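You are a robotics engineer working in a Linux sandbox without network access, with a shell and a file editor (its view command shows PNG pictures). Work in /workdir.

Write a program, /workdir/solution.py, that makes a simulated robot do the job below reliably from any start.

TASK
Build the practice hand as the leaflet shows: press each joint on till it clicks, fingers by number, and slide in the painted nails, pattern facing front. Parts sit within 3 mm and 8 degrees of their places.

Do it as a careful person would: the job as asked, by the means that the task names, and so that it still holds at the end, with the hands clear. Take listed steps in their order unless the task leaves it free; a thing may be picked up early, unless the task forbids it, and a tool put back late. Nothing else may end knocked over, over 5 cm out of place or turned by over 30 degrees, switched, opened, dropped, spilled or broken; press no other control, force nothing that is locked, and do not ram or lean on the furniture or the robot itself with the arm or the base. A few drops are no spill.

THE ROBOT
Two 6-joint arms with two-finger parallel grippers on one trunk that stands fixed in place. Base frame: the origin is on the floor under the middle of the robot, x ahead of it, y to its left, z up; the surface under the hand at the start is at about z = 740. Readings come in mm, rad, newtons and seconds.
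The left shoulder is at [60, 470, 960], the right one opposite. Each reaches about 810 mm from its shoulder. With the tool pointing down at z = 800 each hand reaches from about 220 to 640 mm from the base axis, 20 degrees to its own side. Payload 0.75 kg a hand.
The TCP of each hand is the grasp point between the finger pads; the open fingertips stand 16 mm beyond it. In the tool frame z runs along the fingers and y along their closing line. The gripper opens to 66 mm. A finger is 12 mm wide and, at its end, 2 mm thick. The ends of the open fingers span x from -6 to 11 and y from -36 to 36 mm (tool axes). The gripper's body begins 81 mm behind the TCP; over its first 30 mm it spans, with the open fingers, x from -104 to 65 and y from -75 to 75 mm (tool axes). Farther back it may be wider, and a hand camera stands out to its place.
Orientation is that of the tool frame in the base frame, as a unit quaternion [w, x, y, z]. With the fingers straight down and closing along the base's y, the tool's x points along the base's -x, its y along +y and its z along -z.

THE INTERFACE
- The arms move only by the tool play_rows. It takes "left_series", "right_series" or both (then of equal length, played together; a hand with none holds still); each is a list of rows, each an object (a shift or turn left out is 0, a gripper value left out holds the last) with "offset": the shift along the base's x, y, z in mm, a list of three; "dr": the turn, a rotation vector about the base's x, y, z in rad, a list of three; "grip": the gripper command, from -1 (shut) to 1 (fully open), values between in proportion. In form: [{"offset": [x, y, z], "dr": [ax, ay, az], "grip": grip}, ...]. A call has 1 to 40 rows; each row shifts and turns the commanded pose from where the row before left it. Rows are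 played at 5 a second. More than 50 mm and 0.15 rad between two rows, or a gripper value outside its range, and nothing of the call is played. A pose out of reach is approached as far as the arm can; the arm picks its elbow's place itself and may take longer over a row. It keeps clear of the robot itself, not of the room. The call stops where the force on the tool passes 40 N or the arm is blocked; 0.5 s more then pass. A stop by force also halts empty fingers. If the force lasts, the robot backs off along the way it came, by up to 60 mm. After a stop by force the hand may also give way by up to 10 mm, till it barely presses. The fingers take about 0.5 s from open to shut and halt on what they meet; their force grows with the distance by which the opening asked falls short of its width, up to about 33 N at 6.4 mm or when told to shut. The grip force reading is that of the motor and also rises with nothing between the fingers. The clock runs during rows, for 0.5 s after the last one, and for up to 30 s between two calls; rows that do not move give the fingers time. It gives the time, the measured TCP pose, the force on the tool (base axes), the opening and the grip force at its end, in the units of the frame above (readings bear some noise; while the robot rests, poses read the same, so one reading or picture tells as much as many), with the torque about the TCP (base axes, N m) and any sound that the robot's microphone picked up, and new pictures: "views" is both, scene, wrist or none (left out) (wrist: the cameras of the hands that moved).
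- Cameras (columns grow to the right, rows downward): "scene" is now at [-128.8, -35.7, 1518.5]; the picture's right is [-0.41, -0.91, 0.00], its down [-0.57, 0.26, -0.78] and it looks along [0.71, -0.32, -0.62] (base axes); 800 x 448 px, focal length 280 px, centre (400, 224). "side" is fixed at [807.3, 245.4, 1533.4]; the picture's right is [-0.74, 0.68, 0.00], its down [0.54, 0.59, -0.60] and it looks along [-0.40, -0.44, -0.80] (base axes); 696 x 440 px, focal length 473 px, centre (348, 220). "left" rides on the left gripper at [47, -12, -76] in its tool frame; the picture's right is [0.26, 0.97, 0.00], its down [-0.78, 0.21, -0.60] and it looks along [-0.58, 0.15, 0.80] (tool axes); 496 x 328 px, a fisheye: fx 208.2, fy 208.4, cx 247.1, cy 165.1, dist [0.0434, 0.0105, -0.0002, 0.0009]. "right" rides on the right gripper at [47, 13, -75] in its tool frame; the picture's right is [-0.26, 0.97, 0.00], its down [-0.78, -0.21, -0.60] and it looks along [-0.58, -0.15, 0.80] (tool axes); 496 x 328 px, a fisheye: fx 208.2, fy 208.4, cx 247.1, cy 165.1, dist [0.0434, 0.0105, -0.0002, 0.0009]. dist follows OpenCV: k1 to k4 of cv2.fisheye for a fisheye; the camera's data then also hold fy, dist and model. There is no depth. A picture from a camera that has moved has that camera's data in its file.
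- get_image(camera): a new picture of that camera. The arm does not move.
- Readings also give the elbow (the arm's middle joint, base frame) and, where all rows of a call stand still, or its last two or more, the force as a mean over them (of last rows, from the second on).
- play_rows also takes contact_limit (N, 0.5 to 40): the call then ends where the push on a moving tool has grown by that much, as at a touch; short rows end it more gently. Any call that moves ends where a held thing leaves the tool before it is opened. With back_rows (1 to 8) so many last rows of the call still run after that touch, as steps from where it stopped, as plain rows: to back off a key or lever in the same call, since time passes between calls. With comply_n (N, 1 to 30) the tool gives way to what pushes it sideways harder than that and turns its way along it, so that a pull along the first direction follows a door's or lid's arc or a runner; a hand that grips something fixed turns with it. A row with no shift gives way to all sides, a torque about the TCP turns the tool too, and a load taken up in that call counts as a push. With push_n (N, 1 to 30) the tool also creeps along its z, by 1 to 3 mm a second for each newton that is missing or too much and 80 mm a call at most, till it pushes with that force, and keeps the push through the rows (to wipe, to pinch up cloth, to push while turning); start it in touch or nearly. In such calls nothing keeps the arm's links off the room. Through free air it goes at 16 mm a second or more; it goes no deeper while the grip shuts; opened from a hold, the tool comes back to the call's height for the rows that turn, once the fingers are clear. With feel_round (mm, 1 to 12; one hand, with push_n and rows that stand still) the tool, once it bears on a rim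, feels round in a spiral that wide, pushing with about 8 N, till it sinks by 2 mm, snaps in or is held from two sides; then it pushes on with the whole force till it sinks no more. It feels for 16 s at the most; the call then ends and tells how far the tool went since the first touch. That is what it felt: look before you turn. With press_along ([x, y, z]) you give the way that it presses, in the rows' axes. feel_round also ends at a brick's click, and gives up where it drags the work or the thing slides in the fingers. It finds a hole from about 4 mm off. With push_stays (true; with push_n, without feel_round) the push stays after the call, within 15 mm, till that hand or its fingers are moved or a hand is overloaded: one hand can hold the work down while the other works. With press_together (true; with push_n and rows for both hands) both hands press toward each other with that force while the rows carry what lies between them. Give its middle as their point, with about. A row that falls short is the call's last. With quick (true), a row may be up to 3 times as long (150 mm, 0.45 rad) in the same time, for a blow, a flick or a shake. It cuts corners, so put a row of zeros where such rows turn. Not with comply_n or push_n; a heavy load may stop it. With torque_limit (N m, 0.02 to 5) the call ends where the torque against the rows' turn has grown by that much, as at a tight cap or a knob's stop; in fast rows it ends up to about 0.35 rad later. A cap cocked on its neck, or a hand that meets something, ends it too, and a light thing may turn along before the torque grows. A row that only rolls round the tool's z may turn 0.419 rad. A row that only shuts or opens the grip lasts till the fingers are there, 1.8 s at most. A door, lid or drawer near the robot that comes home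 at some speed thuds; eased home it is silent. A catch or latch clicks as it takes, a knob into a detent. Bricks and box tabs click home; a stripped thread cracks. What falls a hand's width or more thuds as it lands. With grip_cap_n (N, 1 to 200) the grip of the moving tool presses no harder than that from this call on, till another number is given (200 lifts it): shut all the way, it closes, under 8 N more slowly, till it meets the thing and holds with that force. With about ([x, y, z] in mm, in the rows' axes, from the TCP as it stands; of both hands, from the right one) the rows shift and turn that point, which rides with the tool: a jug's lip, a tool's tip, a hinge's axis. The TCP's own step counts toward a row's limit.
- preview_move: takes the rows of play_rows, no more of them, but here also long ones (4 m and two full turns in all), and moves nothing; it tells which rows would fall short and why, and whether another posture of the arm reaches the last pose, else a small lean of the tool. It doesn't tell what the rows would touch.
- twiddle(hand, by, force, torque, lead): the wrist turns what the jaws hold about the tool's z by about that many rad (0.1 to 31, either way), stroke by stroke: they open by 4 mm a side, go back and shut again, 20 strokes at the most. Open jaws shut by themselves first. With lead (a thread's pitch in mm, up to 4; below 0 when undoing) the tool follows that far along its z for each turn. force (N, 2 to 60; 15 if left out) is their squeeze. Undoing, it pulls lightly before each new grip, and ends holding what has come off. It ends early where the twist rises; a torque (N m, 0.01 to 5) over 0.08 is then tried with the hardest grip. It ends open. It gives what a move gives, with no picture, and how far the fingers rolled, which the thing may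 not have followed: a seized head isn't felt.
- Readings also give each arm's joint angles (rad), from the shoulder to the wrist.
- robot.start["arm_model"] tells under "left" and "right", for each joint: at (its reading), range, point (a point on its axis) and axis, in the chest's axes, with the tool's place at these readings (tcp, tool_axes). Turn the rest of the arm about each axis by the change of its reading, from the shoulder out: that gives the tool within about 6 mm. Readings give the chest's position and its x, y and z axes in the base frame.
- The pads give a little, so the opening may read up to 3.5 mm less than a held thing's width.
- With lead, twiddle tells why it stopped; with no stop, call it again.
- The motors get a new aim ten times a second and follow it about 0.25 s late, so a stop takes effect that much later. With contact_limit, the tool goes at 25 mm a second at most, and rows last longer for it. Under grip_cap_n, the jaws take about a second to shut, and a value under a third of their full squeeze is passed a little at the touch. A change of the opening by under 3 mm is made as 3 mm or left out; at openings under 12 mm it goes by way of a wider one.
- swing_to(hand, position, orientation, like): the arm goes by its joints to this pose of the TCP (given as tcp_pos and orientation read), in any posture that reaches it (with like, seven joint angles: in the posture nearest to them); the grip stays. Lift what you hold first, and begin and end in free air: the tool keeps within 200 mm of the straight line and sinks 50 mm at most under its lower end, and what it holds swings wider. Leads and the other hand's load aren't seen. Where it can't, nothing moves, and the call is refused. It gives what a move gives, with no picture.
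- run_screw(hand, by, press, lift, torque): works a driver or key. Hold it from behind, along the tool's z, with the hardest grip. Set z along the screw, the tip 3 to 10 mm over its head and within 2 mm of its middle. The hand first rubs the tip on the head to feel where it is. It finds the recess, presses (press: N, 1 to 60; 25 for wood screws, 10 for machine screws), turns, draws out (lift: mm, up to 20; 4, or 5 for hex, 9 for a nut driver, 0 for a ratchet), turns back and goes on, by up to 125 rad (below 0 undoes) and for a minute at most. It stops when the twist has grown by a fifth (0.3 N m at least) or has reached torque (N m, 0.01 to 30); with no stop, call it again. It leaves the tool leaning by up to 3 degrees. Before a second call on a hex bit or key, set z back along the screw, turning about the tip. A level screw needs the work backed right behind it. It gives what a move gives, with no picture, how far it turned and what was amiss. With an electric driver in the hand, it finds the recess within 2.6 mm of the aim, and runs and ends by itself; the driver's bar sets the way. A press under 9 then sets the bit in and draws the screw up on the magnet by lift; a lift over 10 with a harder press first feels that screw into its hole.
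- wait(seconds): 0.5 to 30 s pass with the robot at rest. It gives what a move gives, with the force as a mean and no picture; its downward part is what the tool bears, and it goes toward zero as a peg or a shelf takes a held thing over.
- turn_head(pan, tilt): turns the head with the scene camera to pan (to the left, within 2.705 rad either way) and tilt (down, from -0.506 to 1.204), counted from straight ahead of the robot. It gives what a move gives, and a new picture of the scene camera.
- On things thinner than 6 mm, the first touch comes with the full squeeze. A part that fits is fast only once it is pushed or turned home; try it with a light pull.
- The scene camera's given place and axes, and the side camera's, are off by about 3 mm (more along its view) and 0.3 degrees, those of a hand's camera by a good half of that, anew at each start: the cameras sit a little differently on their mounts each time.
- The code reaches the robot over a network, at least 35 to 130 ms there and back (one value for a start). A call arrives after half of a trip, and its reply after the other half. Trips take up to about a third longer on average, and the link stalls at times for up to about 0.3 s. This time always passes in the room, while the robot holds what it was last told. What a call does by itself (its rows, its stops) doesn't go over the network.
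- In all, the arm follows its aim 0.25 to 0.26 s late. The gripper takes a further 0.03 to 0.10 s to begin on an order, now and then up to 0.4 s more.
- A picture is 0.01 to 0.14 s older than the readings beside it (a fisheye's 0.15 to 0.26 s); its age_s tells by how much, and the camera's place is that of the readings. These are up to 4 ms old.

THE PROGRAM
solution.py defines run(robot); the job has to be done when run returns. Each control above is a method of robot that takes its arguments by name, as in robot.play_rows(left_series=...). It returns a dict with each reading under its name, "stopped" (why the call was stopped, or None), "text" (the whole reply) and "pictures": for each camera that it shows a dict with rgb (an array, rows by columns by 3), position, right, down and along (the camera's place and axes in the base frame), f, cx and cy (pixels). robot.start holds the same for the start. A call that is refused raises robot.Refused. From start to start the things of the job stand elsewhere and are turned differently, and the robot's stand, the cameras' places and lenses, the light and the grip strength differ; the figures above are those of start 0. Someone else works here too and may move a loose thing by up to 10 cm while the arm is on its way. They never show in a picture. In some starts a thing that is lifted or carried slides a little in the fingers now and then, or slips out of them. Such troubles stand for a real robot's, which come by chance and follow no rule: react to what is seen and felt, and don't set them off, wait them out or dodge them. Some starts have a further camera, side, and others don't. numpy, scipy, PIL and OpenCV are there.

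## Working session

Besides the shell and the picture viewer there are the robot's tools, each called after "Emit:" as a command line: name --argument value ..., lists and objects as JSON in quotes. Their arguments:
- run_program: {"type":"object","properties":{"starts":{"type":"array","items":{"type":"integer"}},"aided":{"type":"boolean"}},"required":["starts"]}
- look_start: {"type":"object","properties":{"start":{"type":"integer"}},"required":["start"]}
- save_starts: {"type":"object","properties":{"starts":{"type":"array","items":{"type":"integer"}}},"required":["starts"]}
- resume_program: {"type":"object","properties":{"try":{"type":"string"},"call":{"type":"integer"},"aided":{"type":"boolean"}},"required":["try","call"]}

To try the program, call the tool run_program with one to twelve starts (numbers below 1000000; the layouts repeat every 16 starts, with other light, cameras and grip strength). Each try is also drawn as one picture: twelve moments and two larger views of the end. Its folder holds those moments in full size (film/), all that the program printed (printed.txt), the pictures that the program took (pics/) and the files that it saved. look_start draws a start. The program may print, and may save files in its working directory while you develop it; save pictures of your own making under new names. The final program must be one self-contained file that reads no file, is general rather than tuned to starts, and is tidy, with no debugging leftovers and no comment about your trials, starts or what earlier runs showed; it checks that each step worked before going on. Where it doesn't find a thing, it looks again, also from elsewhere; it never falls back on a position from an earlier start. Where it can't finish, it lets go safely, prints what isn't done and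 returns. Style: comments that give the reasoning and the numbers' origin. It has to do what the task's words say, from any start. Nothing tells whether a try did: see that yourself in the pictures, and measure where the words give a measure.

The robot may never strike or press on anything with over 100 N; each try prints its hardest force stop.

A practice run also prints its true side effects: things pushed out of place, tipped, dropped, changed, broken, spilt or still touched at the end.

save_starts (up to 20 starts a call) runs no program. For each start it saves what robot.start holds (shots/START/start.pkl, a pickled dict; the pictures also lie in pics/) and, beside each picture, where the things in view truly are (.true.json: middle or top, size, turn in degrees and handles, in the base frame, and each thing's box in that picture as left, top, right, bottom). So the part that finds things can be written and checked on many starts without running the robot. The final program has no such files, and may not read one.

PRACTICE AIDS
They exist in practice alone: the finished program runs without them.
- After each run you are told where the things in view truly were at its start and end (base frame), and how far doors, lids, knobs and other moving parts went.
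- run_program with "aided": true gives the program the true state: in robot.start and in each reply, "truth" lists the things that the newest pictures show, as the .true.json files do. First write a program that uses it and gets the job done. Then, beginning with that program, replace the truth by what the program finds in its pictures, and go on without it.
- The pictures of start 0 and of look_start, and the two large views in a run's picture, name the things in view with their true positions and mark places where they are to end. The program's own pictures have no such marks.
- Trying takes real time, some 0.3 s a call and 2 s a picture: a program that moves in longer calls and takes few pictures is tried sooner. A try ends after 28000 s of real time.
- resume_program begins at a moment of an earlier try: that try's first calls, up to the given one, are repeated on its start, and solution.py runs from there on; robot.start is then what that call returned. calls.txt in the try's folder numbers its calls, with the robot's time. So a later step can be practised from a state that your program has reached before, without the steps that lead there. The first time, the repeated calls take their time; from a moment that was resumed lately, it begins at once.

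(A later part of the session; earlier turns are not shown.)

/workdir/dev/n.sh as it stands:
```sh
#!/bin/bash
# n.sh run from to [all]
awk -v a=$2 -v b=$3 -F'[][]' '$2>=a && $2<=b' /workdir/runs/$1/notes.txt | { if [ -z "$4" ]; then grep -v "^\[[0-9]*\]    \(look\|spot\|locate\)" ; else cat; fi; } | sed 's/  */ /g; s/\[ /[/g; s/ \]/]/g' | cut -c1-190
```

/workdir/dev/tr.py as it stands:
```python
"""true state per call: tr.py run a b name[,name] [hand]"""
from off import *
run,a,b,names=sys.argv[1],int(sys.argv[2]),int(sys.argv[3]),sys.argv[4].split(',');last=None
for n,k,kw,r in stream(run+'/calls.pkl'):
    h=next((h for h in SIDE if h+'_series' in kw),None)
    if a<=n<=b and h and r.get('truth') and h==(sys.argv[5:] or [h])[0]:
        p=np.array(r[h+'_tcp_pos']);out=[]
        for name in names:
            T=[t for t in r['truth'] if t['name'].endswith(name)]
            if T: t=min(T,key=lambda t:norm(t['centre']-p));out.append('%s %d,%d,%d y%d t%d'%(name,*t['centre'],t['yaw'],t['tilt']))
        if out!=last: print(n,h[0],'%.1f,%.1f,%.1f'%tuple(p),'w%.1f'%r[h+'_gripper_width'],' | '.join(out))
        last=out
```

```bash
cd /workdir; dev/n.sh 045_start23 0 700 | grep -v "\] \(to\|bear\|seat\) " | cut -c1-150 | head -150
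```

```text
[36] found cuff [461.6 131. 758.7]
[36] found palm [588.1 127.3 790.1]
[36] found tip [518.5 -233.5 756.8] lying
[36] found tip [574.5 -322.8 757.2] lying
[36] found tip [711. -321.2 749.5] lying
[36] found tip [638.2 -189. 757.3] lying
[36] found tip [457.5 -100.6 756.2] lying
[36] found finger 2 [474.9 -154.3 769.7]
[36] found finger 3 [474.9 -314.4 774.4]
[36] found finger 1 [426. -316.3 752.] lying
[36] found finger 4 [474.9 -194.4 771.8]
[36] found finger 5 [474.8 -234.3 765.4]
[36] ===== cuff t=55
[36] cuff [461.6 131. 758.7] left 3.3 az10 t0 [-3.5 -0. 21.]
[43] gripped 40.4 [-0.7 0.4 -1.4 -0.6 -0.7 0.3] [-0.9 2. 4.5]
[45] in hand [-0.3 0.3 -1.1 0.6 0.9 0.]
[50] put [1.6 -0.8 2.7 -0.6 -0.5 0.2] [-4.5 5.8 1.1] at [390. 40. 750.8] az113 t1
[52] cuff [390. 40. 750.8] right 0.7 az89 t45 [3.2 -0. 21.1]
[61] gripped 40.4 [0.3 1.6 0.6 -0. -0.1 -0.1] [-2.4 -2.5 2.]
[63] in hand [0.7 -0.1 -1.7 -0.5 -0.1 -0.1]
[66] watch az-29 t60 185.0
[69] miss [0.4 0.4 2.2 0.1 0.6 -0.1]
[76] check [-0.9 -0.4 -0.2 -0.1 1.6 -1.1]
[87] on cuff [-0.2 0.3 -0. 1.8 0.5 0.9]
[90] ===== palm t=213
[90] palm [588.1 127.3 790.1] left 3.3 az-89 t45 [-0.4 0. 73.3]
[99] gripped 27.8 [0.3 -0.8 1.6 0.6 1.6 -0.1] [6.5 -2. -0.2]
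[101] in hand [2.8 -0.8 -1.6 -1.1 -0.3 0.1]
[106] put [2. -0.9 0.1 -0.1 -0.9 0.1] [-4.8 5. -0.4] at [390. -60. 782.6] az-91 t45
[108] palm [390. -60. 782.6] right 0.5 az89 t45 [0.4 -0. 73.3]
[116] gripped 28.0 [0.2 -0. 0.1 0.6 -0.6 -0.5] [1.7 -0.8 3.2]
[118] in hand [-0.2 0. -0.6 0.2 0.8 -0.1]
[121] watch az-29 t60 185.0
[124] miss [1.2 -1.5 3.5 -0. 0.1 -0.5]
[130] check [0.6 0.8 -0. -0.2 0.5 -0.3]
[149] TEXT ['heard: snap'] None
[150] on palm [-0.8 -0.3 0.1 0.3 1. 0.4] click
[153] ===== finger 1 t=334
[153] finger 1 [426. -316.3 752.] right 5.5 az-49 t57 [-7.2 7.3 25.3]
[164] gripped 17.2 [-0.1 -0.8 -0.4 -4.5 -3.3 0.5] [0.6 1.2 2.5]
[166] in hand [0. -0. -0.7 -0. 5.5 -0.]
[171] put [-0.2 0.2 0.7 -0.4 0.8 -0.1] [-5.5 -4.2 3.6] at [345. 40. 753.9] az102 t47H
[173] finger 1 [345. 40. 753.9] left 1.7 az-165 t30 [-1.7 -1.7 25.3]
[181] gripped 16.8 [-1.9 0. -1.1 0.7 0.5 0.3] [3.8 -3.4 -0.4]
[183] in hand [-2.9 -0.5 0.2 -86.5 -2.3 -156.9]
[188] put [1.6 -0. 0.2 -0.3 -0.8 0.] [-5.6 7.1 3.3] at [390. 40. 753.9] az-138 t27
[190] finger 1 [390. 40. 753.9] left 0.3 az14 t45 [-1. -0.3 20.]
[192] replan 0.0 inf [2.7 1. -0.2 0.1 -0.4 -172.7]
[192] finger 1 [390.7 40.3 753.7] left 0.7 az-142 t30 [0.5 0.3 20.1]
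[199] gripped 16.6 [-0.3 -1.4 0.6 -0.1 -0.2 0.5] [-5.9 5.8 1.2]
[201] in hand [0.3 0. 0.2 -1.3 -1.3 -2.]
[204] watch az90 t48 185.0
[207] miss [2. -0.7 2.9 -2.4 -3. 3.3]
[210] miss [2. 0.2 1.1 -0.1 0.2 -0.8]
[217] check [0.6 1. -0.9 1. 1.3 -1.6]
[227] held up [-0.2 0.1 8.9] [-0.1 -0.2 0. 2.1 2.1 -2.1]
[231] miss [-3.3 -3.4 7.2 -1.4 0.4 -0.4]
[234] miss [-1.3 1.2 -2. -2.2 0.5 -0.5]
[241] check [-0.1 -1.9 0.2 -4. 0.8 -2.6]
[244] miss [-1.6 0.8 -1.9 5.3 -0.5 4.3]
[247] miss [2.2 0.9 2.2 -0.8 0. -1.]
[254] check [1.6 -0.7 0.9 -3.9 0.5 -2.4]
[257] miss [-2.4 -0.4 -0.4 3.5 -0.6 0.8]
[260] miss [1.3 1.2 1.6 0. -0.8 1.]
[268] check [-0.4 -1.1 0.7 0.5 -0.5 0.5]
[277] held up [0.3 0.4 8.4] [-0.4 0.3 0. 0.4 -0.1 -2.2]
[281] miss [-3.9 2.3 -0.7 0.3 1.5 -1.]
[287] check [1.4 0.2 -0.3 0.7 1.4 3.8]
[296] held up [0.4 0.6 8.9] [-0.6 0.4 0. 1.7 1.8 0.9]
[297] TROUBLE the finger 1 does not line up
[299] ===== finger 1 t=594
[303] watch az75 t48 185.0
[306] miss [0.4 1.3 -0.3 0.9 0.6 -1.1]
[312] check [-0.4 -0.8 -0.4 -0. 0.5 0.3]
[326] TEXT ['stopped in row 4 (left hand): the force on the tool passed its limit at 46 N (the readings are from after the stop); the commanded pose i
[328] again [-0.1 0.2 -2.6 -0.7 1.2 -1.8]
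[332] TEXT ['stopped in row 5 (left hand): the force on the tool passed its limit at 44 N (the readings are from after the stop); the commanded pose i
[334] on finger 1 [0.4 0.1 1.8 -2.1 -2.8 3.2]
[337] ===== finger 2 t=658
[337] finger 2 [474.9 -154.3 769.7] right 1.4 az-1 t52 [-0. -1.8 40.5]
[345] gripped 16.8 [-0.2 1.7 0.8 0.2 0. -0.7] [-1.3 -2.5 4.1]
[347] in hand [-0.1 0.4 -0.6 0.6 -0.4 -1.7]
[350] watch az-90 t72 220.0
[353] miss [1.1 -1.6 -0.6 -0.6 -0.4 -0.9]
[360] check [-0.7 0.3 0.7 -1.4 0.3 -1.1]
[373] TEXT ['heard: snap'] None
[374] on finger 2 [-0.1 -0.5 0.4 0.6 0.6 2.3] click
[377] ===== finger 3 t=735
[377] finger 3 [474.9 -314.4 774.4] right 0.3 az75 t45 [1. -0.3 20.]
[385] gripped 16.6 [0.8 -0.4 0.3 -0. 0.7 1.2] [-4.4 1.7 3.]
[387] in hand [0.2 0. -0.2 0.8 -2.1 -0.1]
[390] watch az-59 t60 160.0
[393] miss [-0.7 4.4 3.4 1.9 -0.6 -2.]
[396] miss [-0.1 -3.2 -4.2 -0.2 0.9 0.6]
[402] check [1.3 0.6 0.2 -1.2 1.6 -0.8]
[414] TEXT ['heard: snap'] None
[415] on finger 3 [0.1 -0.7 0.8 0.5 0.6 0.1] click
[418] ===== finger 4 t=813
[418] finger 4 [474.9 -194.4 771.8] right 0.8 az89 t37 [0.2 -0. 28.1]
[426] gripped 16.0 [0.8 -0.5 -0.5 -0.4 0.5 0.8] [-5.1 -0.7 1.6]
[428] in hand [-0.6 -0. -0.1 0.6 -1.2 0.3]
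[431] watch az-29 t60 185.0
[434] miss [1.9 3.6 0.8 1.5 -0.2 -1.]
[441] check [-0.1 1.3 2. 0.8 1. -1.9]
[453] TEXT ['heard: snap'] None
[455] on finger 4 [0.5 -1.2 1.5 0.8 -0.7 1.] click
[458] ===== finger 5 t=886
[458] finger 5 [474.8 -234.3 765.4] right 0.1 az74 t37 [0.2 -0.1 20.1]
[466] gripped 16.6 [0.7 0. 0.3 0. 0.2 0.7] [-4.8 -0.7 1.7]
[468] in hand [-0.1 -0.1 0.5 0.3 -0.3 -0.3]
[471] watch az-29 t72 220.0
[474] miss [1.2 0.1 0.8 0. -0. -0.5]
[481] check [1.4 0.8 1.7 0.4 0.1 -1.3]
[495] TEXT ['heard: snap'] None
[496] on finger 5 [0. -0.5 0.9 -0.6 -0.5 1.4] click
[499] ===== tip 1 t=961
[499] tip [518.5 -233.5 756.8] right 4.2 az133 t34H [0. 7.8 22.5]
[507] gripped 18.0 [-1.2 -0.5 -1.1 -0. 0.9 -0.4] [-1. -0.6 2.1]
[509] in hand [0.3 -0. -1.6 -1.1 -0.3 -1.4]
[514] put [0.3 0.5 0.2 -0.5 0.5 -0.1] [-2. -4.6 2.8] at [345. 40. 757.6] az88 t58
[516] tip [345. 40. 757.6] left 0.2 az-135 t37 [-0.2 -0.2 20.1]
[524] gripped 19.0 [0.3 0. 0.3 -0.1 0.4 0.5] [-4.8 3.6 1.5]
[526] in hand [0.3 0.3 0.2 0.7 1.3 -0.]
[529] watch az59 t60 220.0
[532] miss [-0.1 1.6 -1.7 -0.6 -0.5 0.6]
[547] held up [-0.6 0.2 22.9] [-0.1 -0.6 -0. 1.4 1. -0.4]
[549] REFUSED 2.0
[555] put [0.5 -0. -0.4 -0. 0.4 0.] [-3.2 2.4 4.2] at [390. 40. 757.6] az-89 t38
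[557] ===== tip 1 t=1076
[557] tip [457.5 -100.6 756.2] right 5.1 az-60 t33H [0. 7.8 22.5]
[568] gripped 18.2 [1. -0.5 -0.1 -1.7 -0.6 -1.1] [-5.5 -6.9 1.9]
[570] in hand [-0.6 0.2 -0.9 -0.6 -1. -1.8]
[575] put [-0.1 0.8 0.1 -0.1 0.2 1.1] [-3.8 -1.6 3.6] at [345. -60. 757.6] az104 t58
[577] tip [345. -60. 757.6] left 0.6 az-120 t37 [-0.2 -0.2 26.1]
[585] gripped 18.8 [0.2 -0.5 0.2 -0.4 0.2 0.7] [4.5 -4.6 0.6]
[587] in hand [0.4 0.4 -0.5 0.3 0.8 -0.4]
[590] watch az59 t60 220.0
[593] miss [3.6 -2.8 1.7 -2.6 -3.8 -0.5]
[596] miss [-0.3 -0.2 0.9 -0.1 0. -1.5]
[606] TEXT ['heard: snap'] None
[610] held up [0.3 0.3 22.6] [-0.3 0.3 0. 2.4 3. 0.]
[612] REFUSED 2.0
[614] TEXT ['heard: pop'] None
[618] put [-1.1 -2.8 3.6 -0.3 -0. -0.3] [-4.8 5.3 4.8] at [345. -60. 757.6] az-106 t39
[620] ===== tip 1 t=1209
[620] tip [638.2 -189. 757.3] right 7.9 az42 t20 [0.5 13.4 26.7] makeshift
[631] gripped 17.8 [0.9 -0.8 -0.2 0.7 -0.1 -0.1] [-1. -0.9 1.6]
[633] in hand [0.1 0. -0.2 0. 0.6 -0.]
[638] put [0.5 1.9 1.8 1.1 -0.7 -1.4] [1.3 -0.4 6.7] at [390. -160. 748.8] az-85 t23 lying
[640] tip [390. -160. 748.8] right 2.7 az120 t45 [0. 10.3 25.3]
```

View /workdir/runs/045_start24/film.png

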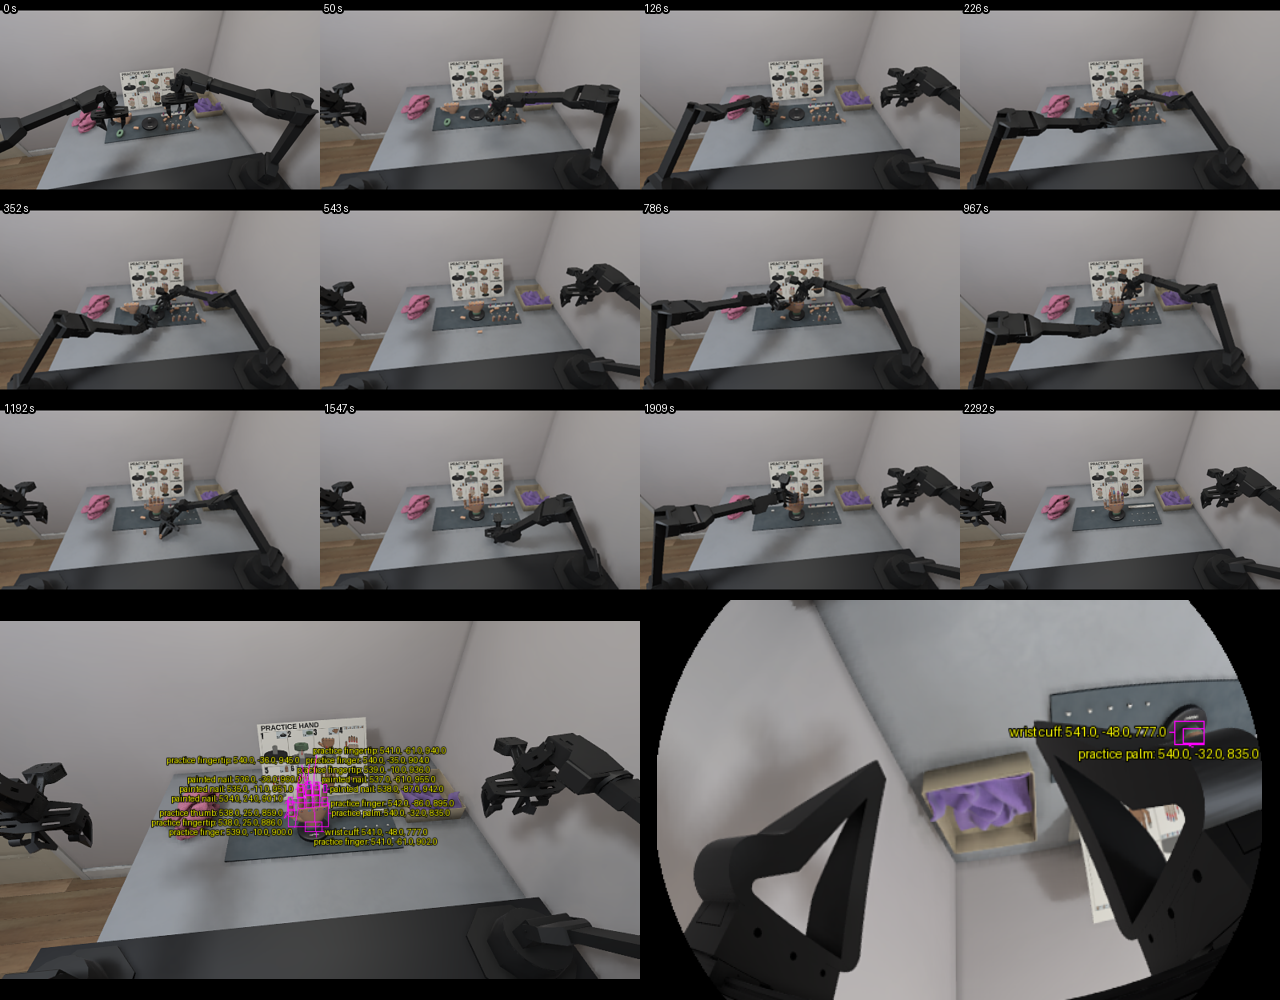

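```bash
cd /workdir && python dev/tr.py 045_start23 150 340 thumb | awk 'NR%1==0' | cut -c1-100 | head -90; dev/n.sh 045_start23 30 202 all | grep -E "spot|finger 1" | cut -c1-170
```

```text
150 r 547.3,-50.5,865.0 w28.0 thumb 423,-317,751 y-133 t106
164 r 417.0,-319.3,762.5 w17.2 thumb 423,-317,751 y-134 t106
165 r 417.2,-319.0,781.8 w17.2 thumb 423,-317,771 y-134 t106
167 r 354.1,23.7,788.4 w17.2 thumb 347,37,778 y173 t13
169 r 353.5,23.2,780.4 w17.2 thumb 345,37,771 y172 t4
170 r 353.0,22.6,771.9 w17.2 thumb 344,37,763 y173 t4
171 r 354.6,23.3,768.3 w17.2 thumb 346,37,759 y173 t4
172 r 355.8,23.3,767.7 w29.2 thumb 347,36,759 y172 t0
181 l 347.5,38.8,763.9 w16.8 thumb 346,36,759 y172 t1
182 l 346.4,39.7,782.1 w16.8 thumb 345,37,777 y172 t1
184 l 390.1,35.5,785.3 w16.8 thumb 391,34,781 y-160 t4
186 l 389.5,32.5,778.2 w16.8 thumb 390,31,773 y-159 t5
187 l 390.2,36.8,769.2 w16.8 thumb 391,35,764 y-160 t5
188 l 390.5,34.9,764.1 w16.8 thumb 391,33,759 y-159 t5
189 l 389.4,35.6,764.4 w28.8 thumb 392,35,759 y-158 t0
199 l 390.4,35.8,759.5 w16.6 thumb 392,34,759 y-159 t0
200 l 390.5,36.7,780.1 w16.6 thumb 392,35,779 y-159 t0
202 l 547.7,20.5,905.7 w16.6 thumb 548,21,905 y-81 t4
204 l 539.1,23.8,879.6 w16.6 thumb 540,24,879 y-82 t2
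205 r 534.4,-58.2,920.3 w66.0 thumb 541,25,880 y-82 t2
208 l 538.4,24.1,882.2 w16.6 thumb 540,25,882 y-78 t2
211 l 539.6,25.0,877.5 w16.6 thumb 542,26,878 y-78 t2
212 l 540.1,24.3,876.6 w16.6 thumb 542,25,877 y-78 t3
213 l 539.5,24.7,874.1 w16.6 thumb 541,26,874 y-78 t3
214 l 539.3,23.6,874.5 w16.6 thumb 541,25,874 y-78 t3
215 l 538.8,22.7,873.7 w16.6 thumb 541,24,874 y-78 t3
217 l 538.8,23.0,873.3 w16.6 thumb 541,24,873 y-78 t3
218 l 540.3,25.9,869.7 w16.6 thumb 542,27,870 y-78 t3
219 l 538.3,22.8,868.7 w16.6 thumb 540,24,869 y-78 t3
220 l 539.9,24.9,867.0 w16.6 thumb 542,27,867 y-78 t3
221 l 539.5,23.9,866.1 w16.6 thumb 542,26,866 y-78 t3
222 l 539.6,23.8,866.0 w16.6 thumb 542,26,866 y-78 t4
224 l 539.7,23.8,866.0 w16.6 thumb 542,25,866 y-78 t4
228 l 540.0,23.2,871.6 w16.6 thumb 542,25,872 y-78 t3
229 l 543.9,26.7,875.8 w16.6 thumb 545,28,875 y-80 t1
230 r 535.1,-56.3,920.2 w66.0 thumb 545,28,876 y-80 t1
231 l 544.1,26.7,875.9 w16.6 thumb 546,28,876 y-80 t1
232 l 541.9,23.0,885.0 w16.6 thumb 543,24,885 y-80 t1
233 r 535.0,-56.3,920.1 w66.0 thumb 544,24,885 y-80 t1
235 l 540.2,23.9,881.8 w16.6 thumb 542,25,882 y-80 t1
236 l 539.8,24.3,878.2 w16.6 thumb 542,25,878 y-80 t1
237 l 540.3,25.3,875.0 w16.6 thumb 542,26,875 y-80 t2
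238 l 538.8,23.3,873.6 w16.6 thumb 541,24,874 y-80 t2
239 l 540.6,25.2,872.2 w16.6 thumb 543,27,872 y-80 t2
242 l 541.3,24.3,883.7 w16.6 thumb 544,26,885 y-82 t6
245 l 538.3,22.9,881.1 w16.6 thumb 540,24,881 y-79 t1
248 l 541.3,24.8,878.8 w16.6 thumb 543,26,879 y-79 t1
249 l 541.3,23.6,876.7 w16.6 thumb 543,25,877 y-78 t1
250 l 540.7,23.6,875.3 w16.6 thumb 542,25,875 y-78 t1
251 l 540.7,23.1,875.3 w16.6 thumb 542,24,875 y-78 t1
252 l 539.1,23.4,871.1 w16.6 thumb 541,25,871 y-79 t1
255 l 542.4,25.3,882.5 w16.6 thumb 545,26,883 y-81 t4
256 r 534.8,-56.1,919.0 w66.0 thumb 545,26,884 y-81 t4
257 l 542.4,25.5,882.7 w16.6 thumb 545,27,884 y-81 t4
258 l 539.3,23.2,881.6 w16.6 thumb 541,24,881 y-80 t1
259 r 534.7,-56.1,918.9 w66.0 thumb 541,24,882 y-80 t1
261 l 540.2,26.0,876.8 w16.6 thumb 542,27,877 y-80 t1
262 l 539.8,23.5,876.0 w16.6 thumb 542,24,876 y-80 t1
263 l 541.5,24.5,874.8 w16.6 thumb 543,26,875 y-80 t1
265 l 540.3,23.0,875.1 w16.6 thumb 542,24,875 y-80 t1
266 l 540.8,24.4,871.9 w16.6 thumb 543,26,872 y-80 t1
269 l 540.1,23.3,870.2 w16.6 thumb 542,24,870 y-80 t1
270 l 539.7,24.3,866.5 w16.6 thumb 542,25,866 y-80 t1
271 l 540.5,23.6,865.6 w16.6 thumb 543,25,866 y-80 t1
272 l 541.3,23.0,866.4 w16.6 thumb 543,24,866 y-80 t1
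274 l 541.1,23.1,866.3 w16.8 thumb 543,24,866 y-80 t2
275 l 541.0,23.2,866.2 w16.8 thumb 543,25,866 y-80 t2
276 r 534.7,-55.8,918.2 w66.0 thumb 543,25,866 y-80 t1
278 l 539.1,23.4,868.0 w16.8 thumb 541,25,868 y-80 t1
279 l 543.7,21.7,883.3 w16.8 thumb 545,23,884 y-82 t2
280 r 534.7,-55.7,918.1 w66.0 thumb 546,23,884 y-82 t2
282 l 537.8,26.0,877.3 w16.8 thumb 540,27,877 y-82 t2
283 l 539.3,24.1,875.6 w16.8 thumb 541,26,876 y-81 t3
284 l 539.1,23.9,875.0 w16.8 thumb 541,25,875 y-81 t3
285 l 538.2,23.1,873.0 w16.8 thumb 540,25,873 y-82 t4
286 r 534.6,-55.7,918.0 w66.0 thumb 540,25,873 y-82 t3
288 l 539.7,26.1,867.5 w16.8 thumb 542,28,868 y-82 t3
289 l 539.6,23.4,865.7 w16.8 thumb 542,25,866 y-82 t3
290 l 540.5,22.9,866.4 w16.8 thumb 543,24,867 y-82 t3
292 l 540.4,23.0,866.3 w16.8 thumb 543,25,866 y-82 t4
296 l 540.1,23.2,866.2 w16.8 thumb 542,25,866 y-82 t4
297 l 539.7,21.4,872.6 w16.8 thumb 542,23,873 y-82 t3
298 r 534.6,-55.7,917.9 w66.0 thumb 542,23,873 y-82 t4
300 r 293.5,-472.3,1059.3 w66.0 thumb 543,22,873 y-82 t4
301 l 541.7,22.1,898.0 w16.8 thumb 543,23,898 y-81 t1
303 l 539.8,22.3,884.2 w16.8 thumb 542,23,884 y-81 t1
304 r 513.9,-52.1,919.9 w66.0 thumb 542,24,884 y-81 t1
307 l 542.9,26.0,882.1 w16.8 thumb 545,27,882 y-81 t1
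308 l 538.6,23.0,878.3 w16.8 thumb 540,24,878 y-81 t1
309 l 539.6,24.7,874.0 w16.8 thumb 542,26,874 y-81 t2
[36] spot [462. 132.] cuff 344 0.91, cuff 252 0.80, cuff -64 0.38
[36] spot [588. 128.] palm 746 0.84, palm 69 0.55
[36] spot [518. -234.] tip 229 0.90, tip 204 0.84, tip 184 0.82
[36] spot [576. -322.] tip 208 0.99, tip 175 0.89, tip 173 0.94
[36] spot [714. -322.] tip 152 0.92, tip 134 0.86, tip 126 0.88
[36] spot [638. -190.] tip 168 0.87, tip 124 0.78, tip 130 0.78
[36] spot [458. -102.] tip 203 0.88, tip 157 0.79, tip 150 0.76
[36] spot [476. -154.] finger 2 255 0.85, finger 4 218 0.85, finger 3 8 0.51
[36] spot [476. -314.] finger 3 265 0.90, finger 4 142 0.72, finger 5 -51 0.41
[36] spot [426. -318.] finger 1 87 0.73, finger 1 87 0.75, finger 1 86 0.69
[36] spot [476. -194.] finger 4 331 0.95, finger 5 -22 0.47
[36] spot [476. -234.] finger 5 274 0.95
[36] found finger 1 [426. -316.3 752.] lying
[153] ===== finger 1 t=334
[153] finger 1 [426. -316.3 752.] right 5.5 az-49 t57 [-7.2 7.3 25.3]
[156] locate finger 1 46/69 [0.4 0.7 0.5 -1.2 -0.6 -0.5] [46, 3, 6, 11, 7, 7, 19, 20, 19, 17]
[158] locate finger 1 47/68 [0. 0.2 0.1 -3.2 -4.6 -0.7] [49, 3, 5, 12, 16, 16, 11, 22, 28, 21]
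[166] locate finger 1 18/55 FAILED [-0.6 0.7 0.1 2.9 -1.8 -0.5] [2, -11, -23, -24, -16, -5, -22, -15, -26, -15]
[166] locate finger 1 21/56 FAILED [-0.9 0.9 0.9 3.2 -1.7 -0.4] [7, -11, -13, 1, -20, -33, -22]
[168] locate finger 1 36/55 [-0.7 1. 0.1 6.6 4.7 1.4]
[173] finger 1 [345. 40. 753.9] left 1.7 az-165 t30 [-1.7 -1.7 25.3]
[176] locate finger 1 43/70 [-1.2 -1.8 -0.2 0.1 -0.2 2.7] [40, 16, -6, -21, 25, 0, -9, 22, 9, 19]
[183] locate finger 1 46/54 [0.3 0.5 0.2 -1.1 -4.3 179.1] [33, 38, 14, 25, 16, 4, 2, 17, 10, 25]
[185] locate finger 1 44/52 [-0.1 -0.2 -0. -1.6 -0.1 -0.4]
[190] finger 1 [390. 40. 753.9] left 0.3 az14 t45 [-1. -0.3 20.]
[192] locate finger 1 44/51 [0.7 0.2 -0.2 0.1 -0.4 -172.7] [22, 37, 16, -6, 30, -12, -11, 34, 24, 23]
[192] finger 1 [390.7 40.3 753.7] left 0.7 az-142 t30 [0.5 0.3 20.1]
[194] locate finger 1 44/75 [-2.3 -1.3 -0.2 0.1 -0.4 3.1] [38, 5, -9, -18, -1, -11, -14, 9, 6, 1]
[201] locate finger 1 33/47 [1.2 0.8 0.3 0.7 -1. 2.4] [38, 29, 12, 16, 5, -10, -4, 28, 8, 18]
```

```bash
cd /workdir && python dev/off.py 045_start23 158 166 175 183 192 201 207 -t locate -s 4 -z 45 -c 4 -n "finger 1" 2>&1 | tail -3
```

```text
(no output)
```

View /workdir/v/a.png

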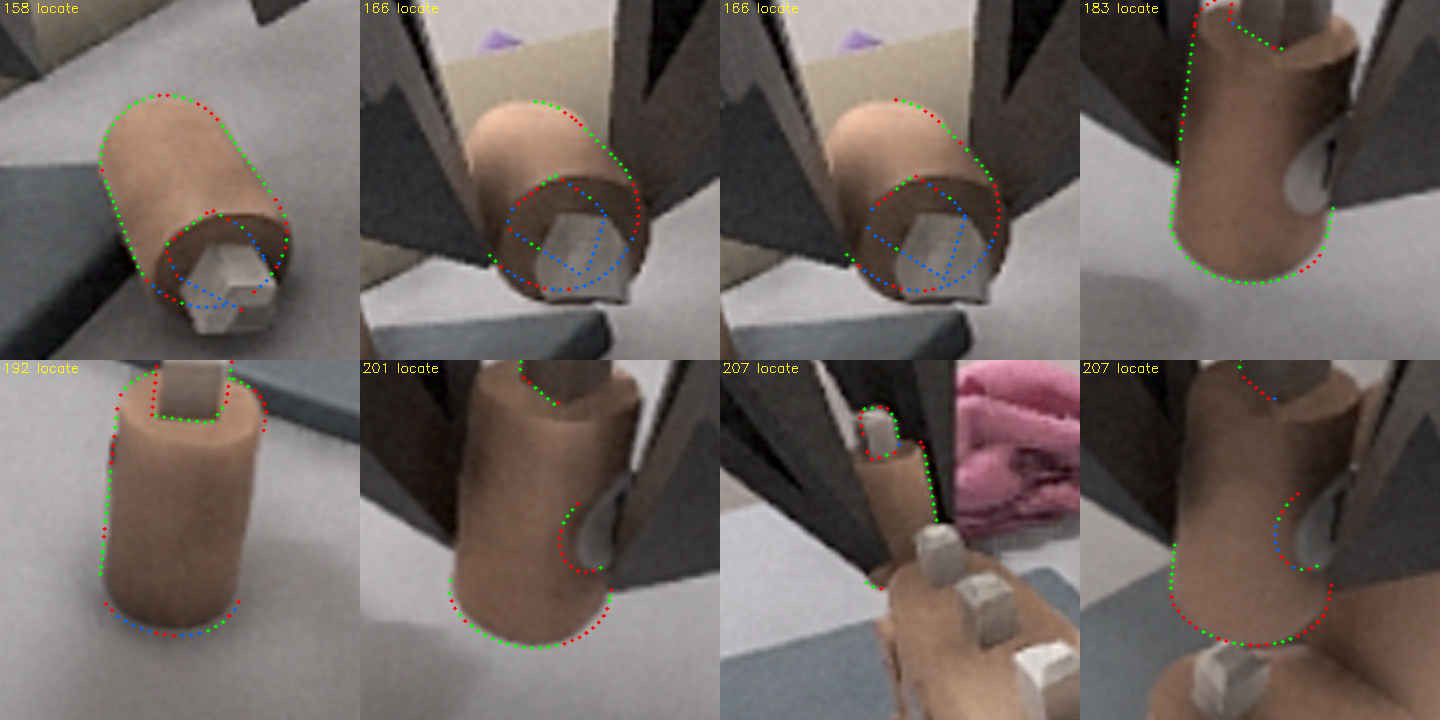

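```bash
cd /workdir && dev/n.sh 045_start23 312 336 | cut -c1-140; dev/n.sh 045_start23 532 549 | cut -c1-140;  dev/n.sh 045_start23 596 700 | cut -c1-140; python dev/tr.py 045_start23 596 620 tip,thumb l
```

```text
[312] check [-0.4 -0.8 -0.4 -0. 0.5 0.3]
[313] to 12.9 [1.4 -1.2 13.7] [4. -2.5 1.5] owed 0.8
[314] to 11.7 [-1.3 0.8 10.7] [1.8 -1.2 1.3] owed 0.0
[315] to 8.7 [0.3 -0.9 8.] [0.8 -0.2 1.6] owed 0.0
[316] to 6.0 [-0.3 -0. 7.4] [-9.4 6.5 1.5] owed 1.4
[317] to 0.4 [2.1 1.3 7.4] [0.1 1.2 8.9] owed 7.0
[318] to 0.4 [2.1 1.4 7.3] [0.7 0. 11.6] owed 13.9
[319] bear 6.0 [1.3 0.5 6.4] [-3.9 6.4 8.] [0.1 0.9 0.6]
[320] bear 12.0 [1.4 0.6 6.4] [-4.5 6.6 12.8] [0.3 0.8 0.6]
[321] bear 18.0 [1.5 0.6 6.4] [-3.9 6.5 17.5] [0.5 0.9 0.6]
[322] bear 24.0 [1.7 0.8 6.3] [-1.5 6.1 24.1] [0.6 1. 0.4]
[323] bear 29.0 [1.7 0.8 6.1] [-2.3 7.1 26.6] [0.6 1. 0.4]
[324] bear 33.0 [1.9 1.1 6.3] [-0.6 5.5 30.7] [0.7 1. 0.4]
[325] bear 37.0 [0.7 0.6 -3.] [2.9 4.5 27.9] [0.5 0.3 0.2]
[326] TEXT ['stopped in row 4 (left hand): the force on the tool passed its limit at 46 N (the readings are from after the stop); the comman
[328] again [-0.1 0.2 -2.6 -0.7 1.2 -1.8]
[330] bear 12.0 [0.6 0.7 2.2] [-2.3 4.4 16.6] [0.1 0.1 -0.1]
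[331] bear 24.0 [0.6 0.8 2.2] [-4.5 9.3 25.8] [0.2 0.2 -0.2]
[332] TEXT ['stopped in row 5 (left hand): the force on the tool passed its limit at 44 N (the readings are from after the stop); the comman
[334] on finger 1 [0.4 0.1 1.8 -2.1 -2.8 3.2]
[532] miss [-0.1 1.6 -1.7 -0.6 -0.5 0.6]
[538] to 34.5 [0.6 -0.6 34.6] [2.2 -1.5 0.9] owed 0.1
[539] to 31.6 [-1.1 0.8 31.4] [2. -3.6 1.6] owed 0.0
[540] to 28.4 [0.6 -1. 27.3] [1.8 -0.2 2.] owed 0.0
[541] to 24.3 [-1.3 1.1 24.1] [-0.8 -1.1 2.] owed 0.0
[542] to 21.1 [1.4 -0.4 21.8] [-0.3 1.5 3.1] owed 0.7
[543] to 18.8 [1.5 1.2 21.9] [0.7 -2. 4.8] owed 3.9
[544] to 18.9 [1.1 0.7 21.6] [4.1 -4.6 5.4] owed 6.5
[545] to 18.6 [0.6 0.4 21.6] [3.9 -5.1 6.2] owed 9.5
[547] held up [-0.6 0.2 22.9] [-0.1 -0.6 -0. 1.4 1. -0.4]
[549] REFUSED 2.0
[596] miss [-0.3 -0.2 0.9 -0.1 0. -1.5]
[602] to 34.6 [0.3 0.7 35.2] [-0.6 -1.1 2.1] owed 0.6
[603] to 32.2 [-0.4 -0.6 31.2] [1.7 -0.7 2.3] owed 0.0
[604] to 28.2 [-0.5 -0.3 25.5] [-1.2 -0.6 0.8] owed 0.0
[605] to 22.5 [-0.4 -0.1 21.3] [-6.1 6.1 -0.1] owed 0.0
[606] TEXT ['heard: snap'] None
[606] to 18.3 [1.5 1.9 22.5] [1.9 -1.9 3.5] owed 4.2
[607] to 19.5 [1.1 1.2 22.4] [5.4 -4.2 1.9] owed 7.1
[608] to 19.4 [0.3 -0.1 22.3] [5.3 -3.9 3.6] owed 10.0
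[610] held up [0.3 0.3 22.6] [-0.3 0.3 0. 2.4 3. 0.]
[612] REFUSED 2.0
[614] TEXT ['heard: pop'] None
[618] put [-1.1 -2.8 3.6 -0.3 -0. -0.3] [-4.8 5.3 4.8] at [345. -60. 757.6] az-106 t39
[620] ===== tip 1 t=1209
[620] tip [638.2 -189. 757.3] right 7.9 az42 t20 [0.5 13.4 26.7] makeshift
[631] gripped 17.8 [0.9 -0.8 -0.2 0.7 -0.1 -0.1] [-1. -0.9 1.6]
[633] in hand [0.1 0. -0.2 0. 0.6 -0.]
[638] put [0.5 1.9 1.8 1.1 -0.7 -1.4] [1.3 -0.4 6.7] at [390. -160. 748.8] az-85 t23 lying
[640] tip [390. -160. 748.8] right 2.7 az120 t45 [0. 10.3 25.3]
[642] replan 0.0 inf [-3.1 23.7 -17.2 -159.8 -66.6 0.7]
[642] tip [393.2 -151.4 751.1] right 2.8 az-76 t38 [-0. -10.3 25.3]
[644] replan 0.0 inf [3.5 -13.7 -21.2 171.4 45.9 -4.1]
[644] tip [393.7 -152.1 751.8] right 2.7 az105 t49 [0. 10.3 25.3]
[646] replan 0.0 inf [-5.8 16.4 -19.3 174.1 45.2 -2.]
[646] TROUBLE the tip looks different from every side
[648] ===== tip 1 t=1303
[648] tip [392.3 -151.9 751.8] right 3.1 az-75 t41 [-0. -10.3 25.3]
[650] replan 0.4 inf [4.4 -13.7 -21.7 -174.2 -45. 3.2]
[650] tip [393.6 -152. 751.7] right 2.7 az106 t49 [0. 10.3 25.3]
[657] gripped 17.8 [0.7 -0.1 -0.9 0.1 1.1 0.2] [-2. -0.5 3.3]
[659] in hand [-0.9 0. -0.3 0. 0.4 -0.]
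[664] put [1.2 1.5 4.2 1. -0.7 -0.1] [-0.1 -0.5 5.4] at [345. 140. 757.6] az88 t43H
[666] tip [345. 140. 757.6] left 0.2 az-135 t37 [-0.2 -0.2 20.1]
[674] gripped 18.8 [-0.5 0.2 0. -0.1 0.5 0.6] [2.7 -2.3 -0.6]
[676] in hand [0.4 0.3 -0.4 -0.5 1.6 -0.8]
[679] watch az59 t60 220.0
[682] TROUBLE the tip is not in the jaws as it was
[684] ===== tip 1 t=1395
```

```bash
cd /workdir && dev/n.sh 045_start24 0 1200 | grep -v "\] \(to\|bear\|seat\|gripped\|in hand\|watch\|found\) " | cut -c1-125
```

```text
[36] ===== cuff t=54
[36] cuff [479.8 154.2 758.6] left 3.3 az159 t0 [-3.5 -0. 21.]
[50] put [0.2 -1. 2.2 -0.8 -0.3 0.3] [-5.2 6.1 1.] at [390. 40. 750.8] az-24 t0
[52] cuff [390. 40. 750.8] right 0.8 az89 t45 [3.2 -0. 21.1]
[69] miss [3. -2.2 1.3 0.1 0.5 -0.1]
[75] check [1.6 0.3 -0.2 -0.1 1.5 -0.3]
[92] again [0.4 1. -22.8 0.1 1.5 -1.1]
[101] TROUBLE the cuff did not go home
[103] ===== cuff t=229
[110] miss [-1.3 -0.6 -5.3 -0. -0.7 2.2]
[113] miss [1.4 -1.1 -3.6 -0.3 0.3 -0.2]
[120] check [2.3 0.5 2.5 -0.3 1.4 -1.1]
[137] again [0.3 0.6 -16.9 0. 0.9 -2.4]
[146] TROUBLE the cuff did not go home
[148] ===== cuff t=299
[155] miss [0. -0.4 -6.9 -0.1 -0.4 2.4]
[158] miss [-0.3 1.5 -1.9 -0.2 0.2 -0.3]
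[166] check [0.1 -0.1 0.4 -0. 0.1 0.6]
[180] again [0.8 1.5 -38.1 1.5 0.4 1.]
[191] on cuff [-0.7 0.4 1.1 0.4 0.3 2.3]
[194] ===== palm t=371
[194] palm [583.6 122.3 790.1] left 3.2 az-89 t45 [-0.4 0. 73.3]
[210] put [1.1 -0.6 -0.6 -0.4 -0.6 0.] [-4.7 5.9 2.] at [390. -60. 782.6] az-90 t44
[212] palm [390. -60. 782.6] right 0.5 az89 t45 [0.4 -0. 73.3]
[228] miss [3.3 -2.9 3.6 0.1 0.1 -0.5]
[234] check [0.8 -0.7 0.2 -0.5 0.8 -0.4]
[249] TEXT ['heard: snap'] None
[250] on palm [-1.2 -0.7 0.2 0.7 1.4 0.3] click
[253] ===== finger 1 t=486
[253] finger 1 [453. -368.3 748.] right 6.2 az53 t12H [0. 9.7 7.8]
[271] put [0.5 -0.4 -1. -0.6 0.4 0.2] [-4.6 -4.5 2.2] at [390. -60. 749.] az94 t13H lying
[273] finger 1 [390. -60. 749.] left 2.8 az-90 t45 [0. 10.3 25.3]
[288] put [-0.3 -0.3 -0.4 0.2 0.2 -0.1] [-2.5 1.6 2.1] at [390. 40. 753.9] az-89 t46H
[290] finger 1 [390. 40. 753.9] left 0.2 az29 t37 [-0.2 -0.1 20.1]
[305] miss [3.5 -1.7 2.7 -2.9 -1.5 -1.6]
[308] miss [0.2 -1.1 1.1 0.3 -0.6 -0.8]
[314] check [0.3 -0. -0.5 1.4 0.4 -0.1]
[330] TEXT ['heard: snap'] None
[331] on finger 1 [1.2 0.5 0.9 0.6 -1.8 0.2] click
[334] ===== finger 2 t=652
[334] finger 2 [472. -160.1 769.7] right 1.4 az0 t60 [-0. -2.6 27.5]
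[352] miss [-2.8 0.9 1.6 -0.9 1. 1.8]
[355] miss [0.9 0.2 1.6 -0.2 -1.7 -0.5]
[362] check [0.4 0.5 3.8 -1.8 -0.1 -0.2]
[373] TEXT ['heard: snap'] None
[374] on finger 2 [-0.7 -0.4 0.7 0.1 0.8 0.8] click
[377] ===== finger 3 t=731
[377] finger 3 [472.7 -320.3 774.4] right 0.4 az76 t37 [0.2 -0.1 20.1]
[393] miss [-0.9 6.1 7.4 3.2 -0.7 -0.5]
[396] miss [-0.7 -0.7 0.4 -0.5 -0.9 0.3]
[404] check [1. 1.2 3.2 0. 0.3 0.1]
[417] TEXT ['heard: snap'] None
[418] on finger 3 [-0.5 -0.6 0.2 0.7 0.1 -0.1] click
[421] ===== finger 4 t=813
[421] finger 4 [472.1 -200.3 771.8] right 0.8 az89 t45 [1.1 -0. 20.]
[440] miss [2. 0.4 3.6 -0.2 -1.1 0.7]
[447] check [0.4 0.5 0.5 0.2 -0.1 1.2]
[460] TEXT ['heard: snap'] None
[461] on finger 4 [-0.2 -0.7 0.9 -0.1 -0.1 -1.8] click
[464] ===== finger 5 t=891
[464] finger 5 [472.2 -240.3 765.4] right 0.1 az75 t37 [0.2 -0.1 20.1]
[480] miss [3. 0.2 2.5 0. 0. -1.]
[487] check [-0.3 0.6 -0. 0.2 -0.5 -1.8]
[501] TEXT ['heard: snap'] None
[502] on finger 5 [-0.4 -0.4 0.7 -0.5 -0.1 1.] click
[505] ===== tip 1 t=966
[505] tip [557.2 -163.8 756.9] right 6.9 az81 t16s [-2.3 13.2 19.7] makeshift
[520] put [0.5 0.4 0.3 -0.7 0.4 -0.6] [-3.3 -5.3 2.5] at [390. -60. 748.8] az47 t14s lying
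[522] tip [390. -60. 748.8] right 2.6 az90 t45 [0. 10.3 19.3]
[536] put [0.9 1.2 2.6 -0.6 0.5 -0.9] [-3.5 -4.7 4.6] at [345. 40. 757.6] az103 t47H
[538] tip [345. 40. 757.6] left 0.1 az-135 t37 [-0.2 -0.1 20.1]
[554] miss [1.2 -0.7 3.8 -0.9 -0.4 0.3]
[569] held up [-0.1 0.5 22.8] [-0.5 -0.2 -0. 0.3 1.8 -0.1]
[571] REFUSED 2.0
[577] put [0.7 -1.4 0.1 -0.4 -0.9 -0.7] [-4.5 3.6 2.2] at [390. 40. 757.6] az-91 t37
[579] ===== tip 1 t=1111
[579] tip [578.1 -203.6 757.1] right 7.1 az1 t10 [1. 13.4 17.5] makeshift
[594] put [-0. 2. 0.5 0.3 0.3 -0.6] [-4.9 -6.3 3.] at [390. -60. 748.8] az-7 t11 lying
[596] tip [390. -60. 748.8] right 2.6 az90 t38H [0. 6.5 29.5]
[610] put [-0.2 0.6 0.4 0.8 -0.6 -0.6] [2.8 1.5 3.3] at [345. -60. 757.6] az132 t52
[612] tip [345. -60. 757.6] left 0.1 az-105 t37 [-0.2 -0.1 20.1]
[628] miss [4.1 1.1 4.4 -0.4 -0.2 -0.8]
[631] miss [-0.8 0.1 -0.5 0.7 0.1 -0.4]
[647] check [1. -0.6 1.9 0.5 0. 1.6]
[660] TEXT ['heard: snap'] None
[661] on tip 1 [0.4 0.1 0.3 0.1 -0.2 -1.6] click
[664] ===== tip 5 t=1291
[664] tip [557.9 -279.1 757.1] right 2.7 az-24 t52 [0. 9.4 20.7]
[679] put [-0.5 0.3 0.7 -0.5 0.6 -0.5] [-4.3 -3.8 3.4] at [390. -60. 757.6] az89 t38H
[681] tip [390. -60. 757.6] right 0.2 az-15 t37 [0.2 -0.1 20.1]
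[696] miss [3.9 -1.9 3.3 -0. -0.2 -0.2]
[707] check [-0.1 0.5 0. -0.5 1.2 -1.4]
[716] TEXT ['heard: snap'] None
[717] on tip 5 [0.6 0. 0.8 1.1 0.7 1.] click
[720] ===== tip 2 t=1402
[720] tip [390. 40. 757.6] left 0.7 az-105 t45 [-1. -0.3 20.]
[736] miss [-0. 1.5 0.9 0.7 -0.5 2.]
[739] miss [0.7 0.8 0.4 0.5 0. 0.1]
[748] check [-0.2 0.1 -0.5 1.8 0.3 -0.6]
[761] TEXT ['heard: snap'] None
[762] on tip 2 [-0.9 -0.5 -0.3 0.1 -1.9 0.5] click
[765] ===== tip 4 t=1481
[765] tip [685.8 -198.6 749.2] right 8.1 az5 t40 [5.3 12.4 18.1] makeshift
[783] put [-0. 0.5 -0.2 -0.2 0.8 0.2] [-3.8 -3. 4.6] at [390. -160. 748.8] az87 t37 lying
[785] tip [390. -160. 748.8] right 3.4 az0 t45 [0. 10.3 19.3]
[795] TEXT ['stopped in row 12 (right hand): the held thing left the tool; the commanded pose is now the measured one'] stopp
[795] TROUBLE the right hand was stopped: stopped in row 12 (right hand): the held thing left the tool; the commanded pose is
[797] ===== tip 4 t=1554
[805] tip [272.8 -144.4 748.6] right 3.4 az138 t51 [-0. -9.4 20.7]
[819] put [-0.5 2.3 1.1 0.1 -0.3 0.6] [-1.8 1.8 7.3] at [390. -60. 757.6] az1 t34H
[821] tip [390. -60. 757.6] right 1.0 az89 t52 [1.8 -0. 19.8]
[836] TROUBLE the tip is not in the jaws as it was
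[838] ===== tip 4 t=1644
[845] miss [0.7 -0.5 3.6 2.5 -0. -0.4]
[848] miss [-0.8 0.2 -1.3 0.2 0.1 0.2]
[856] check [1.1 -1. 0.6 -1. -0.2 -0.3]
[869] TEXT ['heard: snap'] None
[870] on tip 4 [-0.6 0.1 -0.1 -0.1 1.6 0.5] click
[873] ===== tip 3 t=1704
[873] tip [514.1 49.5 756.4] left 5.3 az-103 t45H [0. 5.3 30.3]
[893] put [1.9 -2.5 3.7 -0.7 -0.5 0.] [-5.6 4. 2.] at [345. 40. 757.6] az-147 t45
[895] tip [345. 40. 757.6] right 1.5 az120 t52 [1.8 -0. 19.8]
[911] miss [2.7 -3.2 3.7 2.3 -1. -1.6]
[914] miss [-1.2 0.5 0.1 -0.4 0.5 0.9]
[922] check [1.4 -1.1 0. 0.1 0.6 -0.2]
[935] TEXT ['heard: snap'] None
[936] on tip 3 [-0.8 0. -0. 0.5 0.5 0.3] click
[939] ===== nail 1 t=1838
[939] nail 1 [602.3 -239.3 768.8] right 6.6 az90 t52 [5.7 -0. 40.9]
[955] miss [-0.8 2.6 1.9 0.7 0.3 0.5]
[962] check [-0.1 0.1 -1. -1.1 0.9 0.6]
[971] on nail 3 [0.6 -0.4 -0.6 1.2 1.4 -0.6] meanwhile
[974] nail 1 [534.2 -35.7 958.6] left 1.2 az-87 t68 [-8. 0. 39.]
[991] miss [-0.1 -0.3 0.5 0.6 -0.7 0.9]
[998] check [0.6 0.1 -0.2 -0.2 -1.1 0.7]
[1006] on nail 1 [0.4 0.2 -0.3 -1.3 0. -0.8]
[1009] ===== nail 2 t=1965
[1009] nail 2 [602.8 -319.3 768.8] right 9.4 az90 t30 [2. -0. 42.4]
[1025] miss [2.8 2.4 3.1 -0.9 -0.6 -0.1]
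[1032] check [0.3 0.4 -0.5 -0.8 -0.6 -0.]
[1040] on nail [0.4 0.6 0.3 -0.6 0.9 -0.2] meanwhile
[1043] nail 2 [602.3 -239.3 768.8] right 2.6 az90 t52 [5.7 -0. 40.9]
[1059] miss [-0.3 -1.4 0.6 0.8 0.2 3.3]
[1062] miss [-1.3 1. 0.7 -0.4 -0.4 0.4]
[1068] check [0.1 1.5 0.5 -0.4 -0.7 -1.6]
[1076] on nail 2 [1.3 -0.1 -0.1 -0.4 0.5 1.4]
[1079] ===== nail 4 t=2093
[1079] nail 4 [601.8 -159.3 768.8] right 1.4 az90 t45 [4.6 -0. 41.5]
[1095] miss [0.9 0.8 4.9 -0.2 0.1 0.3]
[1101] check [0.9 -0.8 -0.6 -0.2 0.3 0.]
[1110] on nail 4 [0.1 -0.3 -0.4 0.6 0.5 -0.1]
[1113] ===== nail 3 t=2154
[1113] nail 3 [602.1 -199.3 768.8] right 1.7 az90 t52 [5.7 -0. 40.9]
[1129] miss [-0.6 1.2 2.3 0. -0.3 -0.2]
[1135] check [0.4 0.7 0.3 -0.7 0.3 -1.]
[1145] on nail 3 [0.5 -0.3 0.2 0.6 1.1 1.1]
[1148] ===== nail 5 t=2216
[1148] nail 5 [602.6 -279.3 768.8] right 0.6 az90 t45 [4.6 -0. 41.5]
[1164] miss [0.4 2.5 0.4 1.6 0.1 3.6]
[1167] miss [-0.6 -1. 0.5 -0.2 -0.2 -1.1]
[1174] check [-0.5 1. 1. -0.6 -0.1 -0.4]
[1182] on nail 5 [0.6 -0.1 -0.3 0.5 0.8 0.2]
```

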